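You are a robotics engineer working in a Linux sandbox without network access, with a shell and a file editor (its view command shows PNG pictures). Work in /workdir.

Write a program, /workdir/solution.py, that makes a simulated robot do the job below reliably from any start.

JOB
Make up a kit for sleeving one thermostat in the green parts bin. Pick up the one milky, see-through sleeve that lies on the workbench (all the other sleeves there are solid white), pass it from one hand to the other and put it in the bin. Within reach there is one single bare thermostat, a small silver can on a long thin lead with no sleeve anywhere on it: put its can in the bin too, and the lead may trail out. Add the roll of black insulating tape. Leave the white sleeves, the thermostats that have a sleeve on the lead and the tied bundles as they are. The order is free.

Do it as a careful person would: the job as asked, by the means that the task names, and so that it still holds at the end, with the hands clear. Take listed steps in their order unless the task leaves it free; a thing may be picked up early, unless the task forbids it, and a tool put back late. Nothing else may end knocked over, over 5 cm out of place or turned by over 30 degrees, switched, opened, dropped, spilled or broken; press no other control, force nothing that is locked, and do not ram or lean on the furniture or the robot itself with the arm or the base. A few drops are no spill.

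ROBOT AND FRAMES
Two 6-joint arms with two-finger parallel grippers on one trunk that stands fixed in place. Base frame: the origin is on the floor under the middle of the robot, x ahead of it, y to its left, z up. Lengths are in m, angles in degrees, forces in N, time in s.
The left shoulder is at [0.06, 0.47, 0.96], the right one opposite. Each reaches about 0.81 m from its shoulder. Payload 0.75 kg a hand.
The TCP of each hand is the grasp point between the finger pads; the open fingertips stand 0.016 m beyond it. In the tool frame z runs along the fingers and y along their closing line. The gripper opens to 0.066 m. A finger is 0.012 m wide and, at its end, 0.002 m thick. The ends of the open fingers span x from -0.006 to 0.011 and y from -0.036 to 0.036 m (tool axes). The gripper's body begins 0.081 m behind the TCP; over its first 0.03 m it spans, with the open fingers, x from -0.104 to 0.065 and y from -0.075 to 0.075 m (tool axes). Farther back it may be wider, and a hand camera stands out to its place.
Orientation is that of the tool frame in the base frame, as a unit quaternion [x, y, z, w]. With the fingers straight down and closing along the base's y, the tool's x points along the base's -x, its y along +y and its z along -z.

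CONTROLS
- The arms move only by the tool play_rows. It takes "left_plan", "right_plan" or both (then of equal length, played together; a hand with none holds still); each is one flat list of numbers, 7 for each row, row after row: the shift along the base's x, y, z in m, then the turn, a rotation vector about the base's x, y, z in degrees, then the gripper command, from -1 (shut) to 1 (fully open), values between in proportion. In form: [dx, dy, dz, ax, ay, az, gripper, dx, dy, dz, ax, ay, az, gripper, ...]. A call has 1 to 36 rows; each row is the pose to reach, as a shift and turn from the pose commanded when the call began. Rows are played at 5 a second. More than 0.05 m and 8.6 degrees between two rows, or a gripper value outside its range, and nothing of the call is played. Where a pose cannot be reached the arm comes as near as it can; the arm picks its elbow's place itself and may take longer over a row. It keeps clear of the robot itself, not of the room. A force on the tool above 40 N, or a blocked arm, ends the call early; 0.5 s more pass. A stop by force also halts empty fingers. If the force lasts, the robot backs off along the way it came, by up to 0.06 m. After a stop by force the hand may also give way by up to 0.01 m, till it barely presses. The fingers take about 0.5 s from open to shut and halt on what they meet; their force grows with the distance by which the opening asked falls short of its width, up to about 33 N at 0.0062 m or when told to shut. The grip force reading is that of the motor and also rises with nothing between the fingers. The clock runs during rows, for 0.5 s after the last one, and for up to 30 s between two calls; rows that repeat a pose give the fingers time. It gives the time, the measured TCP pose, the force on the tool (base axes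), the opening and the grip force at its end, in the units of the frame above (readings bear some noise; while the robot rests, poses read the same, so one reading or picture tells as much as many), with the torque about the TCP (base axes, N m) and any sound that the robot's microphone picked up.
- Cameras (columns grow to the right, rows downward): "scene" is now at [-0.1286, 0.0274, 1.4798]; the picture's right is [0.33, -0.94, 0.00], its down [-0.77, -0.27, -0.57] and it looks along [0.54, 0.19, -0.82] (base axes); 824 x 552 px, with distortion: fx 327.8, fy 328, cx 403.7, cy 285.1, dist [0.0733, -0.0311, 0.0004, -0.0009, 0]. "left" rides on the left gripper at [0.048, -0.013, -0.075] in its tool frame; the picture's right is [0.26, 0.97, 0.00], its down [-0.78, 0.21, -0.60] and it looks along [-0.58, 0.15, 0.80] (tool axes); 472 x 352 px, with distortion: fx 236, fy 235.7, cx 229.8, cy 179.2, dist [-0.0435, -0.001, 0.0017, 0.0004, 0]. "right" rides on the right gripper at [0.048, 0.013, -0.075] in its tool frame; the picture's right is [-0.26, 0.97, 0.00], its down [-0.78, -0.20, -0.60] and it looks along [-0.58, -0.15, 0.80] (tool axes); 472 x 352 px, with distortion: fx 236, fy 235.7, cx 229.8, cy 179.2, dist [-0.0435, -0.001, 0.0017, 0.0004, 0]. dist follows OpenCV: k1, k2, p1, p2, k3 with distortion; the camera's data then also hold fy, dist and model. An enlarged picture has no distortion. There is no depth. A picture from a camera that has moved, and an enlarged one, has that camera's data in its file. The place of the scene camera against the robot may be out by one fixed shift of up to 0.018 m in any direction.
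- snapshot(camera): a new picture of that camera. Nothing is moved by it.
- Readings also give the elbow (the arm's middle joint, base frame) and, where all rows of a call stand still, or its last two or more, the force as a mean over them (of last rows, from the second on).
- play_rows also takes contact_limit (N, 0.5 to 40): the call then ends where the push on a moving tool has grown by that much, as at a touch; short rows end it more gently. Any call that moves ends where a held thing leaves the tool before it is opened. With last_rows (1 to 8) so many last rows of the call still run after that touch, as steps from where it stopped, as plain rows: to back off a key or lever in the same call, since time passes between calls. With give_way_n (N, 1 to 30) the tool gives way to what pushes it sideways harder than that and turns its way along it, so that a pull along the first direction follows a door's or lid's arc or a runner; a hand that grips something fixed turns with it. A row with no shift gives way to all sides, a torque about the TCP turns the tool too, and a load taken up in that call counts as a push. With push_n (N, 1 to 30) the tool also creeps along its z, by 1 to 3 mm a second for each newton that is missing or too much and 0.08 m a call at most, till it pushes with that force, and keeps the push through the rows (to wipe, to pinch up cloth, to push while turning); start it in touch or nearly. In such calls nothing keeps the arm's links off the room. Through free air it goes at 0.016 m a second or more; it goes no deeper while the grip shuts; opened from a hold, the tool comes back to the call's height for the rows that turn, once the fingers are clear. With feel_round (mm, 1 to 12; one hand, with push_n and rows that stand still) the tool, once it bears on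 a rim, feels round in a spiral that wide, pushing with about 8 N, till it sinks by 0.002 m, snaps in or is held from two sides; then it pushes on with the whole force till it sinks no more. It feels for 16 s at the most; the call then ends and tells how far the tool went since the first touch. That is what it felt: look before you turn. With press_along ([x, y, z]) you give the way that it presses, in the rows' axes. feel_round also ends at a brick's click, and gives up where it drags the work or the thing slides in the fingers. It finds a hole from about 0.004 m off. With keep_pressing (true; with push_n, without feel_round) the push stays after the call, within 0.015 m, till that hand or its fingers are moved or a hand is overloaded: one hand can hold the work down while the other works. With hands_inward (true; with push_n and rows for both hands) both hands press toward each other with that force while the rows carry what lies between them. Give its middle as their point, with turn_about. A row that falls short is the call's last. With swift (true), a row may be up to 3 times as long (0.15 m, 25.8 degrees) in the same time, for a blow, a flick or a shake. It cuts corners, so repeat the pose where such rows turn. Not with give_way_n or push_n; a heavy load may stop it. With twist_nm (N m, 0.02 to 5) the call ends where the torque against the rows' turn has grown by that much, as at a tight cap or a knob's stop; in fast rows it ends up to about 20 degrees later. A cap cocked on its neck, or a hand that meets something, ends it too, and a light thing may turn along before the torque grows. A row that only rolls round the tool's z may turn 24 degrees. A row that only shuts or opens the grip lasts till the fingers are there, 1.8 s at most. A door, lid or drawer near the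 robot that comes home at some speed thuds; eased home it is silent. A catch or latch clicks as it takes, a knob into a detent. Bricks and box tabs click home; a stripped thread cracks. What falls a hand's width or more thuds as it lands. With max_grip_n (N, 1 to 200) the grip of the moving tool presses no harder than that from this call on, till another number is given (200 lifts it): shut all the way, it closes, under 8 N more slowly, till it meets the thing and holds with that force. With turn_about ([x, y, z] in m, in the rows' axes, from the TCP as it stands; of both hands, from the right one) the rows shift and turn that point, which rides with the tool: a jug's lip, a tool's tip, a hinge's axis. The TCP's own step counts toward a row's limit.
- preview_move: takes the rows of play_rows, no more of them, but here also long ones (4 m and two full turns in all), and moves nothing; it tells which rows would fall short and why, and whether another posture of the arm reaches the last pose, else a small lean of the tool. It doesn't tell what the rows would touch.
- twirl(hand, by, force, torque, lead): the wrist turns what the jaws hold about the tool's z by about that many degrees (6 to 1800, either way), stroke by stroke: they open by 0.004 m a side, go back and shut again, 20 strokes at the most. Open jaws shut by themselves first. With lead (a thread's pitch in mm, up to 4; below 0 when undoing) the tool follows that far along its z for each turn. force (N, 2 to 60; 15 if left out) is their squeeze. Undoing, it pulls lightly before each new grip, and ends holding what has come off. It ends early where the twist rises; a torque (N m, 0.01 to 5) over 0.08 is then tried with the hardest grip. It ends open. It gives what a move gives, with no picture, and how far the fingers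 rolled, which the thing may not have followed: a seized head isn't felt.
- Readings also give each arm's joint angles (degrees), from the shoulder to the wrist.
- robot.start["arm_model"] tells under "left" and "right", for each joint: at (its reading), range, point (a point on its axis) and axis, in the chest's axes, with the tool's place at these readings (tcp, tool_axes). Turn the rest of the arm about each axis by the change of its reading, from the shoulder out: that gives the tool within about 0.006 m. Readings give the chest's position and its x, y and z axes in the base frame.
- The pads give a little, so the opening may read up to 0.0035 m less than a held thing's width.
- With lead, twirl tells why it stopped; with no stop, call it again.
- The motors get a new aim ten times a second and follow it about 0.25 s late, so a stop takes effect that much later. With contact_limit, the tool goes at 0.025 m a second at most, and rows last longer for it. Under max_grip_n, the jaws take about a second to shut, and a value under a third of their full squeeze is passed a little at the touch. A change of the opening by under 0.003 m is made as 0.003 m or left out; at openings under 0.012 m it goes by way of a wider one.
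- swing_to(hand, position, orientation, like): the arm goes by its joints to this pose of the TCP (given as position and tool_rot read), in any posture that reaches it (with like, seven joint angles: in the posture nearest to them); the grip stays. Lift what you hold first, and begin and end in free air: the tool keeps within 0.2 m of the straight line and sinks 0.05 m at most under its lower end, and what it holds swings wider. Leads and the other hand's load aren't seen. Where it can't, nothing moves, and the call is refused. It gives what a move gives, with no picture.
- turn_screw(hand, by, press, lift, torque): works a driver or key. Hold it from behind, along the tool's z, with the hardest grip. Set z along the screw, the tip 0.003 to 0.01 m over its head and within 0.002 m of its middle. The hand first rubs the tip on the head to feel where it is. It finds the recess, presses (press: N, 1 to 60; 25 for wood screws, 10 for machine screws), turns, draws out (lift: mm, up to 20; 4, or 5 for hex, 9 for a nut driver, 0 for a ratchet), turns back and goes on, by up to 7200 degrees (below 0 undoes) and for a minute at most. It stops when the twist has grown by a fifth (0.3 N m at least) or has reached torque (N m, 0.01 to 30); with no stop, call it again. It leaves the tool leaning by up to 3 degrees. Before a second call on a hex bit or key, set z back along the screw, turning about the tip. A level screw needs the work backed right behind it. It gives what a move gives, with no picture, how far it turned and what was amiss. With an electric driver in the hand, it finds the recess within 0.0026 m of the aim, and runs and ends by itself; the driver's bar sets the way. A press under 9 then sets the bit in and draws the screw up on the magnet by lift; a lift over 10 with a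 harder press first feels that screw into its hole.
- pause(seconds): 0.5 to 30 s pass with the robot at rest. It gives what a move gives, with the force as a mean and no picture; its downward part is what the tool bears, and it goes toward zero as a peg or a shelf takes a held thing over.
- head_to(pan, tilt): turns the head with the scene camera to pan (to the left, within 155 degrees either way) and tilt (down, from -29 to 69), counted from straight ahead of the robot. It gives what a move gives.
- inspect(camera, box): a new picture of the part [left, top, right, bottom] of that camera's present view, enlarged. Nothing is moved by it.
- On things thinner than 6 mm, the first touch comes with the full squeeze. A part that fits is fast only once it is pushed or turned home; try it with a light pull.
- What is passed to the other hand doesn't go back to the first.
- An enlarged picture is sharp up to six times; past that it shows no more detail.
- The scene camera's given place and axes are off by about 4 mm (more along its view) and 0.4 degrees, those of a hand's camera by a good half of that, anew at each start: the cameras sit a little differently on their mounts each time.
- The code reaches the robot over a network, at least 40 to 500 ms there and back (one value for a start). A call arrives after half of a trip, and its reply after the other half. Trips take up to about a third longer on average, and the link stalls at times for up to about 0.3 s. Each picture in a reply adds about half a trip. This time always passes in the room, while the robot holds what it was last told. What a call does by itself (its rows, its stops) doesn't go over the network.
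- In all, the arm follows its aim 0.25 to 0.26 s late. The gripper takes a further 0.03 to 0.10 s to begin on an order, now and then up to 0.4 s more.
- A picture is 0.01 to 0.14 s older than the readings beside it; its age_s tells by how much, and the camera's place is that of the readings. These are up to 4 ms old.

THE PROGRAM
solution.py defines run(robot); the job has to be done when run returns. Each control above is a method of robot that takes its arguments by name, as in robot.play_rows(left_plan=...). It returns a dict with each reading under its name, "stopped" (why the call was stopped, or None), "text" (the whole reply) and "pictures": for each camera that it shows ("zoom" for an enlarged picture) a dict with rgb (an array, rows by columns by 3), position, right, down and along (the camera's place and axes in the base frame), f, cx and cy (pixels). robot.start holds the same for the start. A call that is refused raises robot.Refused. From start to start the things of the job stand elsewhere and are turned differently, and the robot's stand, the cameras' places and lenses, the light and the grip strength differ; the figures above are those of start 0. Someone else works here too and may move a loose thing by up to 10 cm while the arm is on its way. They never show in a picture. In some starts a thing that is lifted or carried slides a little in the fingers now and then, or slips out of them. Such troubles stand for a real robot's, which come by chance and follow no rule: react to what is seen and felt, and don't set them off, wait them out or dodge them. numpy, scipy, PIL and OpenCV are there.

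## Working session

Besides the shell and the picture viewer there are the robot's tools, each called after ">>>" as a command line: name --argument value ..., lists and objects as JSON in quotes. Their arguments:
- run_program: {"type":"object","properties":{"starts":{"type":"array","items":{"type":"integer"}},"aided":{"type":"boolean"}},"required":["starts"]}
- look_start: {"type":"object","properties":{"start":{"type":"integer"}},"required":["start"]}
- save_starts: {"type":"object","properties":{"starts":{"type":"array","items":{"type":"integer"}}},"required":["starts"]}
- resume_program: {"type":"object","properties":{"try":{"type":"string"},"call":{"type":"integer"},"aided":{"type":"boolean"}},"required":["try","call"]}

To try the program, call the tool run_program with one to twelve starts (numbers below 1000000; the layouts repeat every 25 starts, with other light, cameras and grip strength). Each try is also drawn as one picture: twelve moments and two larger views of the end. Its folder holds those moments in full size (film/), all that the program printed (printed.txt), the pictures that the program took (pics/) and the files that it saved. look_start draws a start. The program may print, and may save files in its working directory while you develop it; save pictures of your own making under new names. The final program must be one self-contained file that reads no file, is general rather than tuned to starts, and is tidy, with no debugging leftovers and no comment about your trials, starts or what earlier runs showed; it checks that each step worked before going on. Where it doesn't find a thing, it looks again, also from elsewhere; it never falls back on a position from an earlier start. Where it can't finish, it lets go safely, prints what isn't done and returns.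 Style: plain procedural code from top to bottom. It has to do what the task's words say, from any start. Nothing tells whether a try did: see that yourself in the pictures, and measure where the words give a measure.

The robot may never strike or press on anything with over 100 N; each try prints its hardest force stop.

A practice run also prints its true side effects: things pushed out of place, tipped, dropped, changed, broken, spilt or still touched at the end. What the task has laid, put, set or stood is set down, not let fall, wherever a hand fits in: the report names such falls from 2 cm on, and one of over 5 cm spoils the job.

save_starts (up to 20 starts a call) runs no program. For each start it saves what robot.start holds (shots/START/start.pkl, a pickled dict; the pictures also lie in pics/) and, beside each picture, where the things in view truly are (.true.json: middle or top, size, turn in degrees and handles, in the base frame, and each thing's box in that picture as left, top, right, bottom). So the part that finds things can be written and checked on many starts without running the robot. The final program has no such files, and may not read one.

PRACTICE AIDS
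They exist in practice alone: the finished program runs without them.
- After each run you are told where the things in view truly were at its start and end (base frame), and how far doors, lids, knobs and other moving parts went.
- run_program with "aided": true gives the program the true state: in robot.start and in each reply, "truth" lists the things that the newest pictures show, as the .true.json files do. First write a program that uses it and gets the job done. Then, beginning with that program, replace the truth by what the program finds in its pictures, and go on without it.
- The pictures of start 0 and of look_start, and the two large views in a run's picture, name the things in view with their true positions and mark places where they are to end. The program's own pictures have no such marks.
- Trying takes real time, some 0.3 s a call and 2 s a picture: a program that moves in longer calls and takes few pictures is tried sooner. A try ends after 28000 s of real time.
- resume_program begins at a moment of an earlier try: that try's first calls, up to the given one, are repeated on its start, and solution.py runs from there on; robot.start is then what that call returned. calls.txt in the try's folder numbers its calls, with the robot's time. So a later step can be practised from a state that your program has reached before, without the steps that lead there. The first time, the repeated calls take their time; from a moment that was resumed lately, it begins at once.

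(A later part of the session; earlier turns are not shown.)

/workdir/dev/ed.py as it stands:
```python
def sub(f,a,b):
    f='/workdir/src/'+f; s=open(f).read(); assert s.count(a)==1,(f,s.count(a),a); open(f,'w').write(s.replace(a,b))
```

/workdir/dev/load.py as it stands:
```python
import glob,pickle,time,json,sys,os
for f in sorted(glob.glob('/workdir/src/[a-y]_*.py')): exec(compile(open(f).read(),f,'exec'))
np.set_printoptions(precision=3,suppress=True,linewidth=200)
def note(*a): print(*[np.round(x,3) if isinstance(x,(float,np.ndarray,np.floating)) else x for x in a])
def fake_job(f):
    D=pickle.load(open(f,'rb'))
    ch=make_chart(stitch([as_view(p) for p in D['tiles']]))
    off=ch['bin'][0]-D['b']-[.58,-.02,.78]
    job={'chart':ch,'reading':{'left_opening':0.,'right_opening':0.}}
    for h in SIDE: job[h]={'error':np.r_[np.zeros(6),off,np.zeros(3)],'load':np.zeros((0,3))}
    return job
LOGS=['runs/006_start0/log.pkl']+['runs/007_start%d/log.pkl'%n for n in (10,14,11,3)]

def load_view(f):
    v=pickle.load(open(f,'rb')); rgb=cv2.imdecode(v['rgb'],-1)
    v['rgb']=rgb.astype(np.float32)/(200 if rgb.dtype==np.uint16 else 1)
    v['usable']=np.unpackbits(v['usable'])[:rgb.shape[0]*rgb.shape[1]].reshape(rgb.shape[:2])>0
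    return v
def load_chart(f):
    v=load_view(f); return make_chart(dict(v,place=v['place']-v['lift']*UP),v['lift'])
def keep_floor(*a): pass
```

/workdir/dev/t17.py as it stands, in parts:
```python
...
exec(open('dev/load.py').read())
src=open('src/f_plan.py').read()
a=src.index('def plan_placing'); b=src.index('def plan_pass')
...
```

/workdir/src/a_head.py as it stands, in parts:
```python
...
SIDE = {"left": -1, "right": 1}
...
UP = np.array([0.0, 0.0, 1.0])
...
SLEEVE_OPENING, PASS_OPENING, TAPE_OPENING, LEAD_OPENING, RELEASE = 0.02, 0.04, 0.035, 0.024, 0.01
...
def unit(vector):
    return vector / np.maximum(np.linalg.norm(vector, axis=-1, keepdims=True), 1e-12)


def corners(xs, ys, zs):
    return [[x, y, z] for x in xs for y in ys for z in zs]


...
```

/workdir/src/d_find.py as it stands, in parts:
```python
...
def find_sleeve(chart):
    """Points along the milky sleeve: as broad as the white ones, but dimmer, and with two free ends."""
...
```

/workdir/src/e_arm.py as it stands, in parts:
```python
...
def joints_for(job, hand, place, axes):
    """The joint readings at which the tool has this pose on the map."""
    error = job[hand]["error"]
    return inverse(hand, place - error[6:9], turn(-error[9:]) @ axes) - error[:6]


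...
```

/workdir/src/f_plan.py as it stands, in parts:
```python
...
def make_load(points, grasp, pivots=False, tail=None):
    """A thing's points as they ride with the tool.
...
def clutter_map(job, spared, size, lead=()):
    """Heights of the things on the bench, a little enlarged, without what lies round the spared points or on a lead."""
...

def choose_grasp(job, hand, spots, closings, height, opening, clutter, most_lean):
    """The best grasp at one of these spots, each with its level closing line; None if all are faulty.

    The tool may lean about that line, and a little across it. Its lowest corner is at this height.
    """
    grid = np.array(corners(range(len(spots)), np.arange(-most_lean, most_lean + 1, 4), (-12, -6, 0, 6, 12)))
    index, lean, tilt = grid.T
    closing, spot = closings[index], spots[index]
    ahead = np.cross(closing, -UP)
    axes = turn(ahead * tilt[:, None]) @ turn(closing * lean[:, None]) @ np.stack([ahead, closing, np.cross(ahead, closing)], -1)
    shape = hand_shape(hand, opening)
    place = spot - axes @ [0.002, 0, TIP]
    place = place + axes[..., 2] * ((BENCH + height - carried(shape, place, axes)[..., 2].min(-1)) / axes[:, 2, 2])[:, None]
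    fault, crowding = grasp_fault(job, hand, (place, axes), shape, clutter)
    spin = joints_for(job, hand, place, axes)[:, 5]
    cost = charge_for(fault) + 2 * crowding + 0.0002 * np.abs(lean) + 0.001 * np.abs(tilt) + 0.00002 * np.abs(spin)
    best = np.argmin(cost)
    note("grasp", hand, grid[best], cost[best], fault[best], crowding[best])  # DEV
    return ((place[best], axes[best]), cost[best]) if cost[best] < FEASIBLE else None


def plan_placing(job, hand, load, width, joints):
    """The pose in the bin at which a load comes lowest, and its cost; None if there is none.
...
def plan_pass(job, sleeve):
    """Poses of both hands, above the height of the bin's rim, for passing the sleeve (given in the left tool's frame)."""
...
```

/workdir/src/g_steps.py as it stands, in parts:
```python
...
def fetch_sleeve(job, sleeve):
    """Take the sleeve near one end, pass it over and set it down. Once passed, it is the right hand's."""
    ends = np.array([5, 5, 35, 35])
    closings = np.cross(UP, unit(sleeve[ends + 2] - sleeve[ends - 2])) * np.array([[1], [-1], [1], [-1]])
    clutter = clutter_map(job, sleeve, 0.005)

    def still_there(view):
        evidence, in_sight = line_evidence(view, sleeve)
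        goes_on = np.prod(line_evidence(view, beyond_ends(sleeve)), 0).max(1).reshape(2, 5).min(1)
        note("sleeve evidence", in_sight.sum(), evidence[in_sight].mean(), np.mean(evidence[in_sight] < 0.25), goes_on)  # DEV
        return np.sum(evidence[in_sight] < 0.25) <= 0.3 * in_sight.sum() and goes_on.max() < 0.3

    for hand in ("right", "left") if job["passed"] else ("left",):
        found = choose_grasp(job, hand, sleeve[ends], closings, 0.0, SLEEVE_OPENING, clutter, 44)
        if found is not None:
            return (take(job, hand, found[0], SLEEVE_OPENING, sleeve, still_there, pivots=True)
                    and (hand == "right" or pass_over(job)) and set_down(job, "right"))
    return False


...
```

```bash
cd /workdir && python3 - <<'EOF'
exec(open('dev/ed.py').read())
sub('f_plan.py','''opening, clutter, most_lean):''','''opening, clutter, most_lean, most_tilt=12):''')
sub('f_plan.py','''    The tool may lean about that line, and a little across it. Its lowest corner is at this height.
    """
    grid = np.array(corners(range(len(spots)), np.arange(-most_lean, most_lean + 1, 4), (-12, -6, 0, 6, 12)))
''','''    The tool may lean about that line, and tilt across it. Its lowest corner is at this height.
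    """
    grid = np.array(corners(range(len(spots)), range(-most_lean, most_lean + 1, 4), range(-most_tilt, most_tilt + 1, 6)))
''')
sub('g_steps.py','''SLEEVE_OPENING, clutter, 44)''','''SLEEVE_OPENING, clutter, 52, 30)''')
EOF
cat > dev/t39.py <<'EOF'
exec(open('dev/load.py').read())
for f in sys.argv[1:]:
    ch=load_chart(f); E=load_view(f)['errors']
    job={'chart':ch,'reading':{'left_opening':0.003,'right_opening':0.066},'contents':np.zeros((225,140))}
    for h in SIDE: job[h]={'error':E[h],'load':None}
    sleeve=find_sleeve(ch)
    ends = np.array([5, 5, 35, 35])
    closings = np.cross(UP, unit(sleeve[ends + 2] - sleeve[ends - 2])) * np.array([[1], [-1], [1], [-1]])
    print(f)
    for h in SIDE:
        g=choose_grasp(job,h,sleeve[ends],closings,0.0,SLEEVE_OPENING,clutter_map(job,sleeve,0.005),52,30)
        if g is None: continue
        load=make_load(sleeve,g[0],True)
        if h=='left': plan_pass(job,load['points'])
        else: plan_placing(job,h,load,0.003,joints_for(job,h,*g[0]))
EOF
python3 dev/t39.py runs/025_start49/chart14.pkl runs/023_start33/chart13.pkl runs/025_start40/chart17.pkl runs/025_start44/chart11.pkl runs/025_start48/chart11.pkl runs/025_start39/chart14.pkl | grep -v "^sleeve?" | sed 's/  */ /g'
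```

```text
runs/025_start49/chart14.pkl
grasp left [ 1 52 -30] 0.099 0.0 0.028
pass -1 0.012 [ 1.076 0.464 29.44 20.894 -63.855 159.912]
pass 1 0.015 [ 0.258 -1.232 36.696 -2.066 -71.258 35.466]
grasp right [ 3 -24 30] 0.255 0.001 0.009
runs/023_start33/chart13.pkl
grasp left [ 3 36 -6] 0.026 0.0 0.006
pass -1 0.004 [ -1.996 -0.644 10.093 -29.745 -21.648 -145.895]
pass 1 0.003 [ -0.077 0.478 7.709 23.686 -50.531 -65.033]
grasp right [ 3 40 12] 0.038 0.0 0.008
placing right 0.063 [ -30.898 41.9 49.709 14.277 16.795 -184.418] low 21 mean 42 top 63
runs/025_start40/chart17.pkl
grasp left [ 3 -32 0] 0.013 0.0 0.003
pass -1 0.011 [ 0.712 -0.769 28.424 -5.667 -63.915 180.756]
pass 1 0.005 [ 1.696 -1.609 13.245 1.518 -62.094 -68.216]
grasp right [ 3 -36 0] 0.015 0.0 0.003
placing right 0.016 [-70.593 11.708 57.462 16.514 10.352 -55.37 ] low -9 mean 17 top 44
runs/025_start44/chart11.pkl
grasp left [ 2 24 12] 0.018 0.0 0.0
pass -1 0.007 [ 2.448 -6.544 16.768 -15.997 -54.826 116.514]
pass 1 0.007 [ -0.354 -0.268 16.373 -29.821 -38.583 10.578]
grasp right [ 0 -20 0] 0.276 0.008 0.016
runs/025_start48/chart11.pkl
grasp left [ 2 36 18] 0.026 0.0 0.0
pass -1 0.01 [ -0.169 -4.055 23.956 -18.405 -61.428 124.244]
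pass 1 0.008 [ 1.234 -0.099 18.798 -29.607 -48.191 1.107]
grasp right [ 0 -40 30] 0.044 0.0 0.003
placing right 0.01 [-68.401 -1.584 64.983 15.229 5.538 48.075] low -9 mean 17 top 40
runs/025_start39/chart14.pkl
grasp left [ 2 20 0] 0.011 0.0 0.002
pass -1 0.004 [ 1.105 0.71 9.889 23.666 -43.243 130.016]
pass 1 0.006 [ -2.728 0.456 15.92 -24.862 -38.852 17.733]
grasp right [ 2 20 0] 0.01 0.0 0.002
placing right 0.008 [-54.76 37.079 49.781 10.382 12.752 93.09 ] low -9 mean 13 top 37
```

```bash
cd /workdir && ls && wc -l src/*.py && cat build.py && cat src/a_head.py
```

```text
build.py
dev
pics
runs
shots
solution.py
src
start0
view
  140 src/a_head.py
  216 src/b_pics.py
  123 src/c_match.py
  258 src/d_find.py
  136 src/e_arm.py
  315 src/f_plan.py
  342 src/g_steps.py
   87 src/z_run.py
 1617 total
import glob,sys,re
final='final' in sys.argv
parts=[open(f).read() for f in sorted(glob.glob('src/[a-y]_*.py'))]
main=[a for a in sys.argv[1:] if a.endswith('.py')] or ['src/z_run.py']
text=''.join(parts)+('' if final else '\n\n'+open('dev/devhooks.py').read())+open(main[0]).read()
if final: text=''.join(l for l in text.splitlines(True) if '# DEV' not in l)
open('solution.py','w').write(text)
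compile(text,'solution.py','exec'); print(len(text.splitlines()),'lines')
"""Make up a sleeving kit in the green parts bin: milky sleeve, bare thermostat, tape.

The head camera gives a map of the bench. Each hand camera is matched to that map,
which tells where the fingers truly are. Things are taken so that they hang below
the fingertips, because the gripper's body is too wide to go deep into the bin.
"""
import cv2
import numpy as np
from scipy.optimize import differential_evolution, least_squares
from scipy.spatial import ConvexHull, cKDTree
from scipy.spatial.transform import Rotation

# The room and the parts (m).
BENCH, BENCH_EDGE = 0.78, 0.345
BIN_LENGTH, BIN_WIDTH, BIN_HEIGHT, BIN_FRONT, BIN_FLOOR = 0.235, 0.15, 0.125, 0.066, 0.004
FLOOR_HALF = np.array([0.1125, 0.07])
TAPE_OUTER, TAPE_CORE, TAPE_INNER, TAPE_HEIGHT = 0.031, 0.019, 0.016, 0.019
SLEEVE_LENGTH, SLEEVE_RADIUS, SLEEVE_BOW = 0.099, 0.0025, 0.006
CAN_SIZE = np.array([0.009, 0.03, 0.018])
# The lead is pinched this far from the can, where it has come down to the bench.
LEAD_PINCH, LEAD_HEIGHT = 0.105, 0.002
# A can that hangs on it: how its weight bends the lead, and the room that it needs.
CAN_DROOP, CAN_SWING = 1.1, np.array([0.018, 0.018, 0.008])

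# The map: a top view whose first cell is its far left corner.
CELL = 0.001
MAP_CORNER = np.array([1.0, 0.55])
MAP_SHAPE = (700, 900)

# The robot.
SIDE = {"left": -1, "right": 1}
SHOULDER = {"left": np.array([0.06, 0.47, 0.96]), "right": np.array([0.06, -0.47, 0.96])}
UPPER_ARM, FOREARM, HAND = np.array([0.06, 0.0, 0.3]), 0.3, 0.1998
TIP = 0.016
FULL_OPENING = 0.066
DOWN = np.diag([-1.0, 1.0, -1.0])
WRIST_TO_TOOL = np.array([[0.0, 0, 1], [0, 1, 0], [-1, 0, 0]])
UP = np.array([0.0, 0.0, 1.0])
WRIST_REACH = 0.592
JOINTS_LOW = np.array([-170, -95, 8, -100, 20, -165])
JOINTS_HIGH = np.array([170, 65, 170, 100, 120, 165])
RIGHT_CAMERA, RIGHT_CLEAR_SIGHT = np.array([0.048, 0.013, -0.075]), np.array([-0.28, -0.075, 0.957])
PARKED = {"left": np.array([0.25, 0.46, 1.1]), "right": np.array([0.25, -0.44, 1.1])}

# Where to look from: the head's pan and tilt, the middles of its enlarged pictures, and for
# each hand some places (from the bin's middle) with the tool's leans and spin.
HEAD_POSES = [(6, 45), (30, 52), (-18, 38)]
TILE_MIDDLES = [(0.46, 0.27), (0.46, -0.08), (0.74, 0.3), (0.74, -0.09)]
LOOKOUTS = {"left": [([-0.18, 0.18, 0.22], (5, 0, 0)), ([-0.14, 0.14, 0.2], (15, -10, -50)),
                     ([-0.06, 0.22, 0.2], (20, -10, 0)), ([-0.1, 0.24, 0.2], (10, -10, -120))],
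            "right": [([-0.22, -0.1, 0.27], (12, 12, 30)), ([-0.16, 0.03, 0.23], (15, 28, 70)),
                      ([-0.17, -0.05, 0.22], (5, 15, 130))]}
MOST_TRIES = 6

# Finger openings (m): to go round each thing, and by how much more to let go.
SLEEVE_OPENING, PASS_OPENING, TAPE_OPENING, LEAD_OPENING, RELEASE = 0.02, 0.04, 0.035, 0.024, 0.01
# Shut fingers touch at their tips only: the gap behind them widens by this much for each metre.
FINGER_TAPER = 0.2

# Bounds for poses in the bin: the place in its frame, and the leans ahead and to the left.
PLACINGS = [(-0.1, 0.06), (-0.05, 0.05), (0.01, 0.14), (0, 68), (-35, 35)]
# Planned poses are of use where their cost is under this.
FEASIBLE = 0.2
# A grasp is begun from so far back along the fingers, and a thing that is let go is left by so far (m).
HOVER, WITHDRAWAL = 0.08, 0.025
# A thing that yields is set down so much lower than where it should touch (m).
GIVE = 0.009

# How far a hand may be from where it is read: six joint offsets, a shift and a turn.
FIRST_DOUBT = np.array([1, 1, 1, 3, 3, 3, 0.012, 0.012, 0.007, 0.7, 0.7, 0.7])
DOUBT_PER_LOOK = np.array([0.1, 0.1, 0.1, 0.3, 0.3, 0.3, 0.002, 0.002, 0.0015, 0.5, 0.5, 0.5])


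# ---------------------------------------------------------------- geometry

def turn(vector):
    """Rotation matrix (or matrices) of a rotation vector in degrees."""
    return Rotation.from_rotvec(vector, degrees=True).as_matrix()


def turn_vector(matrix):
    return Rotation.from_matrix(matrix).as_rotvec(degrees=True)


def unit(vector):
    return vector / np.maximum(np.linalg.norm(vector, axis=-1, keepdims=True), 1e-12)


def corners(xs, ys, zs):
    return [[x, y, z] for x in xs for y in ys for z in zs]


def nudged(pose, change, pivot=None):
    """A pose (place, axes) shifted by change[:3] and turned by change[3:], about itself or a pivot."""
    rotation, pivot = turn(change[3:]), pose[0] if pivot is None else pivot
    return pivot + change[:3] + rotation @ (pose[0] - pivot), rotation @ pose[1]


def change_between(pose, other):
    return np.concatenate([other[0] - pose[0], turn_vector(other[1] @ pose[1].T)])


def forward(hand, joints):
    """Tool pose for six joint angles."""
    side = SIDE[hand]
    waist, shoulder, elbow, roll, pitch, spin = joints
    axes = turn([0, 0, side * waist]) @ turn([0, shoulder, 0])
    place = SHOULDER[hand] + axes @ UPPER_ARM
    axes = axes @ turn([0, elbow - 90, 0])
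    place = place + FOREARM * axes[:, 0]
    axes = axes @ turn([side * roll, 0, 0]) @ turn([0, pitch, 0]) @ turn([side * spin, 0, 0])
    return place + HAND * axes[:, 0], axes @ WRIST_TO_TOOL


def inverse(hand, place, axes):
    """Elbow-up joint angles for one tool pose or a stack of them."""
    wrist = place - HAND * axes[..., 2] - SHOULDER[hand]
    waist = np.arctan2(wrist[..., 1], wrist[..., 0])
    out, rise = np.hypot(wrist[..., 0], wrist[..., 1]), wrist[..., 2]
    span, upper = np.hypot(out, rise), np.linalg.norm(UPPER_ARM)
    lift = np.arctan2(rise, out) + np.arccos(
        np.clip((upper ** 2 + span ** 2 - FOREARM ** 2) / (2 * upper * span), -1, 1))
    slope = -np.arctan2(rise - upper * np.sin(lift), out - upper * np.cos(lift))
    shoulder = np.pi / 2 - lift - np.arctan2(UPPER_ARM[0], UPPER_ARM[2])
    forearm = Rotation.from_euler("ZY", np.stack([waist, slope], -1)).as_matrix()
    bend = np.swapaxes(forearm, -1, -2) @ axes @ WRIST_TO_TOOL.T
    roll = np.arctan2(bend[..., 1, 0], -bend[..., 2, 0])
    pitch = np.arccos(np.clip(bend[..., 0, 0], -1, 1))
    spin = np.arctan2(bend[..., 0, 1], bend[..., 0, 2])
    side = SIDE[hand]
    return np.degrees(np.stack([side * waist, shoulder, slope + np.pi / 2 - shoulder,
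                                side * roll, pitch, side * spin], -1))


def finger_corners(opening, side):
    inner = opening / 2
    return np.array(corners([-0.004, 0.008], [side * inner, side * (inner + 0.003)], [TIP])
                    + corners([-0.028, 0.028], [side * (inner + 0.002), side * (inner + 0.028)], [-0.048])
                    + corners([-0.021, 0.021], [side * (inner + 0.002), side * (inner + 0.028)], [-0.077]))
```

```bash
cd /workdir && cat src/g_steps.py src/z_run.py
```

```text
# ---------------------------------------------------------------- looking over the bench

def zoom_on(job, point, focal=1700):
    """An enlarged picture of the head camera round a point."""
    overview = job["overview"]
    half = np.array(overview["rgb"].shape[1::-1]) * overview["focal"][0] / focal / 2
    middle = np.clip(project(overview, point), half, overview["rgb"].shape[1::-1] - half)
    box = [int(n) for n in (*(middle - half), *(middle + half))]
    return as_view(job["robot"].inspect(camera="scene", box=box)["pictures"]["zoom"])


def park(job, hands=("left", "right")):
    """Take the hands up and out to the sides, clear of the work and of the head camera's view."""
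    for step in (0.028, 0.014, 0.014):
        routes = {}
        for hand in hands:
            now = true_pose(hand, job[hand]["error"], job[hand]["joints"])
            if np.linalg.norm(now[0] - PARKED[hand]) > 0.05:
                rises = np.arange(0.04, BENCH + 0.26 - now[0][2], 0.04)
                routes[hand] = [joints_for(job, hand, *raised(job, hand, now, rise)) for rise in rises]
                routes[hand].append(inverse(hand, PARKED[hand], DOWN))
        if not routes or move(job, routes, step):
            return True
    return False


def survey(job, head_poses=HEAD_POSES):
    """Map the bench with the hands out of the way; False if the bin isn't seen from any head pose."""
    trailing = [hand for hand in SIDE if holds(job, hand) and job[hand]["load"]["dangles"]]
    for hand in trailing:
        travel(job, hand, raised(job, hand, job[hand]["rest"], LEAD_PINCH + 0.03))
    park(job, [hand for hand in SIDE if hand not in trailing])
    for pan, tilt in head_poses:
        if job["head"] != (pan, tilt):
            job["reading"], job["head"] = job["robot"].head_to(pan=pan, tilt=tilt), (pan, tilt)
            job["overview"] = as_view(job["robot"].snapshot(camera="scene")["pictures"]["scene"])
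        tiles = [zoom_on(job, np.array([x, y, BENCH])) for x, y in TILE_MIDDLES]
        chart = make_chart(stitch(tiles), job["chart"] and job["chart"]["lift"])
        if chart is not None:
            job["chart"] = chart
            keep_chart(job)  # DEV
            return True
    return False


def bin_stands_at(job, pose):
    """Map the bench anew; True if the bin still has this pose."""
    return survey(job) and np.all(np.abs(change_between(pose, job["chart"]["bin"])) < [0.003] * 3 + [1] * 3)


def look_from(job, hand, offset, angles):
    """The hand's view from a place beside the bin, given with the tool's leans and spin."""
    set_grip(job, hand, FULL_OPENING)
    travel(job, hand, (job["chart"]["bin"][0] + offset, leaning(*np.array(angles, float))))
    return look(job, hand)


def calibrate(job, hand):
    """Find out where a hand truly is; True if two of its pictures fit the map."""
    job[hand].update(error=np.zeros(12), doubt=np.diag(FIRST_DOUBT ** 2))
    fitted = 0
    for offset, angles in LOOKOUTS[hand]:
        fitted += look_from(job, hand, offset, angles)["matched"]
        if fitted == 2:
            break
    return fitted == 2


def locate(job, finder):
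    """What a finder makes of the map, or failing that of other views; None if it finds nothing."""
    found = finder(job["chart"])
    for head_pose in HEAD_POSES[1:] + HEAD_POSES[:1]:
        if found is None and survey(job, [head_pose]):
            found = finder(job["chart"])
    for hand in SIDE:
        if found is None:
            for offset, angles in LOOKOUTS[hand]:
                view = look_from(job, hand, offset, angles)
                found = finder(describe(view, job["chart"]["bin"], [job["chart"]])) if view["matched"] else None
                note("locate", finder.__name__, hand, found is not None)  # DEV
                if found is not None:
                    break
            park(job, [hand])
    return found


def peep(job):
    """The picture of the bin's floor as the right hand sees it from above, from one pose while the bin stays put."""
    for _ in range(3):
        bin_pose = job["chart"]["bin"]
        if job["peep"] is None or np.linalg.norm(job["peep"]["bin"] - bin_pose[0]) > 0.01:
            job["peep"] = {"bin": bin_pose[0], "pose": plan_peep(job)}
        park(job, ["left"])
        set_grip(job, "right", FULL_OPENING)
        travel(job, "right", job["peep"]["pose"])
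        view = look(job, "right")
        if not view["bin_amiss"] or bin_stands_at(job, bin_pose):
            break
    return floor_picture(view, bin_pose)


# ---------------------------------------------------------------- taking, passing and setting down

def let_go(job, hand, opening):
    set_grip(job, hand, opening)
    job[hand]["load"] = None


def climb(job, hand, poses):
    """Go up through those of these poses that lie above the hand, and go on after a stop."""
    for _ in range(5):
        above = [pose for pose in poses[:-1] if pose[0][2] > tool_now(job, hand)[0][2] + 0.002]
        if move_to(job, hand, *above, poses[-1], step=0.01):
            break


def withdraw(job, hand, pose, rise):
    """Draw the open fingers out from under what they have let go, and only then lift them."""
    way_out = [raised(job, hand, backed(pose, WITHDRAWAL), part) for part in np.linspace(0.008, rise, 5)]
    climb(job, hand, [raised(job, hand, pose, 0.006), *way_out])


def take(job, hand, grasp, opening, points, still_there, pivots=False, tail=None):
    """Go down to a grasp if its thing is still there, grip and lift; True if the hand then holds it.

    Where the hand's picture didn't show the thing but a new map has it at the same place, the map counts.
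    For a sleeve or a lead the fingertips are pressed lightly on the bench.
    """
    press = 0.004 if pivots or tail is not None else 0.0
    confirmed = any(np.linalg.norm(grasp[0] - place) < 0.005 for place in job["doubted"])
    park(job, [other for other in SIDE if other != hand])
    set_grip(job, hand, opening)
    for distance in (HOVER, 0.04):
        if not travel(job, hand, backed(grasp, distance)):
            return False
        view = look(job, hand)
        if not confirmed and (view["bin_amiss"] or not still_there(view)):
            job["doubted"].append(grasp[0])
            return False
    if not move_to(job, hand, backed(grasp, 0.02), (grasp[0] - press * UP, grasp[1]), step=0.008, touching=True):
        return False
    gripped = grasp[0] + (tool_now(job, hand)[0] - grasp[0]) * [1, 1, 0 if press else 1], grasp[1]
    keep_raw(job, hand, "at_grasp")  # DEV
    set_grip(job, hand, 0)
    job[hand].update(load=make_load(points, gripped, pivots, tail), rest=grasp)
    if not holds(job, hand):
        let_go(job, hand, opening)
    move_to(job, hand, raised(job, hand, grasp, 0.05 if tail is None else LEAD_PINCH + 0.03), step=0.012)
    return holds(job, hand)


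def come_over_bin(job, hand, pose, bin_stayed):
    """Bring the load to a pose over the bin, looking on the way; True if the bin is where the map has it."""
    seen = bin_stayed
    for station in ((pose[0] + [-0.06, 0, 0.015], pose[1]), pose):
        if not (travel(job, hand, station) and holds(job, hand)):
            return False
        view = look(job, hand)
        seen = (seen or view["matched"]) and not view["bin_amiss"]
    return seen


def set_down(job, hand):
    """Put what the hand holds in the bin; True if it was let go there."""
    arm, bin_stayed = job[hand], False
    for _ in range(4):
        plan = holds(job, hand) and plan_placing(job, hand, arm["load"], opening_of(job, hand), arm["joints"])
        if not plan:
            break
        rise = BENCH + BIN_HEIGHT + 0.02 - load_points(arm["load"], plan[0])[:, 2].min()
        way_in = [raised(job, hand, plan[0], part) for part in np.linspace(rise, 0, 6)]
        if not come_over_bin(job, hand, way_in[0], bin_stayed):
            bin_stayed = holds(job, hand) and bin_stands_at(job, job["chart"]["bin"])
        elif move_to(job, hand, *way_in, step=0.012, touching=True) and holds(job, hand):
            keep_raw(job, hand, "in_bin")  # DEV
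            let_go(job, hand, opening_of(job, hand) + RELEASE + 0.002)
            withdraw(job, hand, plan[0], rise - 0.02)
            keep_raw(job, hand, "out")  # DEV
            return True
        else:
            climb(job, hand, way_in[::-1])
    return False


def lay_down(job, hand):
    """Put what the hand holds down on the bench, at its pose of rest."""
    rest = job[hand]["rest"]
    travel(job, hand, raised(job, hand, rest, 0.05), low=True)
    if holds(job, hand):
        move_to(job, hand, rest, step=0.008, touching=True)
        let_go(job, hand, opening_of(job, hand) + RELEASE + 0.005)
        withdraw(job, hand, rest, 0.03)


def grip_sleeve(job, goal):
    """Shut the right hand on the offered sleeve, at the depth where the fingers' taper holds it well."""
    depth, spare_depths = 0.0, [-0.009, 0.009]
    for _ in range(4):
        if not (move_to(job, "right", backed(goal, -depth), step=0.01) and holds(job, "left")):
            return False
        keep_raw(job, "right", "pass")  # DEV
        opening = set_grip(job, "right", 0)
        if 0.0015 < opening < 2 * SLEEVE_RADIUS:
            return True
        set_grip(job, "right", PASS_OPENING)
        if 0.0003 < opening <= 0.0015:
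            depth -= (0.0025 - opening) / FINGER_TAPER
        elif opening <= 0.0003 and spare_depths:
            depth = spare_depths.pop(0)
        else:
            break
    return False


def pass_over(job):
    """Hand the sleeve from the left to the right; True if the right hand then holds it."""
    poses = plan_pass(job, job["left"]["load"]["points"])
    if poses is None or not (travel(job, "left", poses["left"]) and holds(job, "left")):
        return False
    look(job, "left")
    sleeve = load_points(job["left"]["load"], tool_now(job, "left"))
    goal = nudged(poses["right"], change_between(poses["left"], tool_now(job, "left")), poses["left"][0])
    set_grip(job, "right", PASS_OPENING)
    if not (travel(job, "right", backed(goal, 0.06)) and holds(job, "left")):
        return False
    look(job, "right")
    if not (move_to(job, "right", backed(goal, 0.02), step=0.01) and grip_sleeve(job, goal)):
        move_to(job, "right", backed(goal, 0.06), step=0.012)
        park(job, ["right"])
        return False
    lowest = np.vstack([sleeve, carried(hand_shape("right", PASS_OPENING), *goal)])[:, 2].min()
    job["right"].update(load=make_load(sleeve, goal, pivots=True), rest=(goal[0] + (BENCH + 0.01 - lowest) * UP, goal[1]))
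    let_go(job, "left", PASS_OPENING)
    move_to(job, "left", backed(poses["left"], 0.06), step=0.012)
    job["passed"] |= holds(job, "right")
    park(job, ["left"])
    return holds(job, "right")


def best_taker(job, options, opening, width, points, clutter, height, most_lean):
    """Of several (hand, spots, closing lines), the hand and grasp that serve best for setting down."""
    plans = []
    for hand, spots, closings in options:
        found = choose_grasp(job, hand, spots, closings, height, opening, clutter, most_lean)
        placing = found and plan_placing(job, hand, make_load(points, found[0]), width, joints_for(job, hand, *found[0]))
        if placing:
            plans.append((found[1] + placing[1], len(plans), hand, found[0]))
    return min(plans)[2:] if plans else (None, None)


def fetch_sleeve(job, sleeve):
    """Take the sleeve near one end, pass it over and set it down. Once passed, it is the right hand's."""
    ends = np.array([5, 5, 35, 35])
    closings = np.cross(UP, unit(sleeve[ends + 2] - sleeve[ends - 2])) * np.array([[1], [-1], [1], [-1]])
    clutter = clutter_map(job, sleeve, 0.005)

    def still_there(view):
        evidence, in_sight = line_evidence(view, sleeve)
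        goes_on = np.prod(line_evidence(view, beyond_ends(sleeve)), 0).max(1).reshape(2, 5).min(1)
        note("sleeve evidence", in_sight.sum(), evidence[in_sight].mean(), np.mean(evidence[in_sight] < 0.25), goes_on)  # DEV
        return np.sum(evidence[in_sight] < 0.25) <= 0.3 * in_sight.sum() and goes_on.max() < 0.3

    for hand in ("right", "left") if job["passed"] else ("left",):
        found = choose_grasp(job, hand, sleeve[ends], closings, 0.0, SLEEVE_OPENING, clutter, 52, 30)
        if found is not None:
            return (take(job, hand, found[0], SLEEVE_OPENING, sleeve, still_there, pivots=True)
                    and (hand == "right" or pass_over(job)) and set_down(job, "right"))
    return False


def fetch_tape(job, top):
    """Take the roll by its wall and set it down."""
    outward = np.column_stack([circle(36), np.zeros(36)])
    points = top + np.vstack([TAPE_OUTER * outward[::3], TAPE_OUTER * outward[::3] - TAPE_HEIGHT * UP])
    sight = top - job["chart"]["view"]["place"]
    clutter = clutter_map(job, [top, top - sight * TAPE_HEIGHT / sight[2]], TAPE_OUTER + 0.004)
    spots = top + 0.0215 * outward - 0.006 * UP
    hand, grasp = best_taker(job, [(hand, spots, flip * outward) for hand in SIDE for flip in (1, -1)],
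                             TAPE_OPENING, TAPE_OUTER - TAPE_INNER, points, clutter, 0.005, 24)

    def still_there(view):
        seen = find_tape(dict(job["chart"], view=view))
        note("tape seen", None if seen is None else (seen - top) * 1000)  # DEV
        return seen is not None and np.linalg.norm(seen - top) < 0.005

    return (hand is not None and take(job, hand, grasp, TAPE_OPENING, points, still_there)
            and set_down(job, hand))


def can_shows(view, thermostat, least=0.35):
    middle, axes = thermostat[:2]
    share, seen, *_ = fit_can(view, middle, axes[:, 0], 0.004)
    note("can seen", share, (seen - middle) * 1000)  # DEV
    return share > least


def fetch_thermostat(job, thermostat):
    """Carry the thermostat by its lead, on which the can hangs down to the bin's floor.

    Where the lead is too far or among others, draw the can to a better place instead.
    """
    middle, axes, size, lead = thermostat
    can = middle + np.array(corners(*np.outer(size, [-0.5, 0.5]))) @ axes.T
    eye = job["chart"]["view"]["place"]
    clutter = clutter_map(job, np.vstack([on_plane(eye, can - eye, BENCH), can]), 0.009, lead)
    line = on_plane(eye, lead - eye, BENCH + LEAD_HEIGHT)
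    index = max(np.argmax(np.linalg.norm(line - middle, axis=1) > LEAD_PINCH), 8)
    pinch, closing = line[index], np.cross(UP, unit(line[index + 8] - line[index - 8]))
    heading = np.cross(closing, UP)
    sweep = np.array(corners(np.arange(-8, 9, 2), np.arange(-14, 15, 2), [0])) * CELL @ [heading, closing, UP]
    free = sample(clutter, place_cell(pinch + sweep)).max() == 0
    found = free and choose_grasp(job, "left", pinch[None], closing[None], 0.0, LEAD_OPENING, clutter, 24)
    if found:
        straight, tail = pinch[None] - LEAD_PINCH * heading, pinch + 0.4 * heading + 0.2 * UP
        return (take(job, "left", found[0], LEAD_OPENING, straight, lambda view: lead_shows(view, line, index), tail=tail)
                and lifted(job, thermostat) and set_down(job, "left"))
    opening = size[1] + 0.02
    found = choose_grasp(job, "left", np.array([middle] * 2), np.outer([1, -1], axes[:, 1]), 0.004, opening, clutter, 52)
    rest = found and plan_drawing(job, found[0], hand_shape("left", opening), thermostat, clutter)
    if rest and take(job, "left", found[0], opening, can, lambda view: can_shows(view, thermostat)):
        job["left"]["rest"] = rest
        lay_down(job, "left")
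    return False


def lead_shows(view, line, index):
    """Whether a hand's picture shows the lead within a few millimetres of where it is to be pinched."""
    part = line[max(index - 30, 0):index + 10:2]
    across = np.cross(UP, unit(part[-1] - part[0]))
    evidence, in_sight = line_evidence(view, part[:, None] + np.outer(np.linspace(-0.005, 0.005, 11), across))
    note("lead evidence", in_sight[:, 5].sum(), (evidence * in_sight).max(1))  # DEV
    return np.sum((evidence * in_sight).max(1) > 0.25) >= 0.7 * in_sight.all(1).sum()


def lifted(job, thermostat):
    """Whether the can has left its place, as the head camera sees it; if not, the hand opens."""
    view = zoom_on(job, thermostat[0])
    if can_shows(dict(view, place=view["place"] + job["chart"]["lift"] * UP), thermostat, least=0.45):
        let_go(job, "left", LEAD_OPENING)
    return holds(job, "left")


# ---------------------------------------------------------------- the job

# Each thing's finder and fetcher, its height (m), and the least breadth (m) and area (m2) that it shows
# in the bin. The sleeve comes first, while the hand has the most room to set it down; the thermostat
# last, so that nothing has to be set down beside its trailing lead.
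KIT = {"milky sleeve": (find_sleeve, fetch_sleeve, 2 * SLEEVE_RADIUS, 0.003, 0.00018),
       "tape": (find_tape, fetch_tape, TAPE_HEIGHT, 0.007, 0.0012),
       "bare thermostat": (find_thermostat, fetch_thermostat, CAN_SIZE[2], 0.008, 0.00013)}


def new_job(robot):
    job = {"robot": robot, "reading": robot.start, "head": None, "overview": None, "chart": None,
           "peep": None, "floor": None, "contents": np.zeros(np.ceil(2 * FLOOR_HALF / CELL).astype(int)),
           "doubted": [], "passed": False, "done": []}
    for hand in SIDE:
        job[hand] = {"grip": 1.0, "load": None, "rest": None, "error": np.zeros(12), "doubt": None}
        take_bearings(job, hand)
    return job


def empty_hands(job):
    for hand in SIDE:
        if holds(job, hand):
            lay_down(job, hand)
        if job[hand]["grip"] == -1:
            let_go(job, hand, LEAD_OPENING)


def add_to_kit(job, name):
    """Fetch a thing, anew after a mishap; True once it has left the bench and shows in the bin."""
    finder, fetch, height, breadth, least_area = KIT[name]
    for attempt in range(MOST_TRIES):
        note("=====", name, attempt, job["reading"]["clock"])  # DEV
        found = locate(job, finder)
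        fetched = found is not None and fetch(job, found)
        empty_hands(job)
        mapped = survey(job)
        if fetched or not mapped or finder(job["chart"]) is None:
            before, job["floor"] = job["floor"], peep(job)
            covered = newly_covered(before, job["floor"], breadth)
            note("area", covered.sum(), fetched)  # DEV
            if covered.sum() * CELL ** 2 > least_area:
                job["contents"] = np.maximum(job["contents"], height * cv2.dilate(covered, disc(21)))
                print(name[-4:], attempt + 1, round(job["reading"]["clock"]), end=" | ")  # DEV
                return True
        if found is None or not mapped:
            break
    return False


def get_ready(job):
    """Map the bench, find out where the hands truly are and see the empty bin; anew if the bin is moved meanwhile."""
    for _ in range(3):
        if survey(job):
            bin_pose = job["chart"]["bin"]
            if calibrate(job, "left") and park(job) and calibrate(job, "right"):
                job["floor"] = peep(job)
                if bin_stands_at(job, bin_pose):
                    return True
    return False


def make_up_kit(job):
    """Fetch one thing after the other, and then once more what is still missing."""
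    if get_ready(job):
        for name in [*KIT, *KIT]:
            if name not in job["done"] and add_to_kit(job, name):
                job["done"].append(name)


def run(robot):
    job = new_job(robot)
    try:
        make_up_kit(job)
    except robot.Refused as refusal:
        print("The robot refused a call:", refusal)
        for hand in SIDE:
            take_bearings(job, hand)
    empty_hands(job)
    park(job)
    for name in KIT:
        if name not in job["done"]:
            print(f"Not done: the {name} isn't known to be in the bin.")
    if not job["passed"]:
        print("Not done: the sleeve wasn't passed from one hand to the other.")
```

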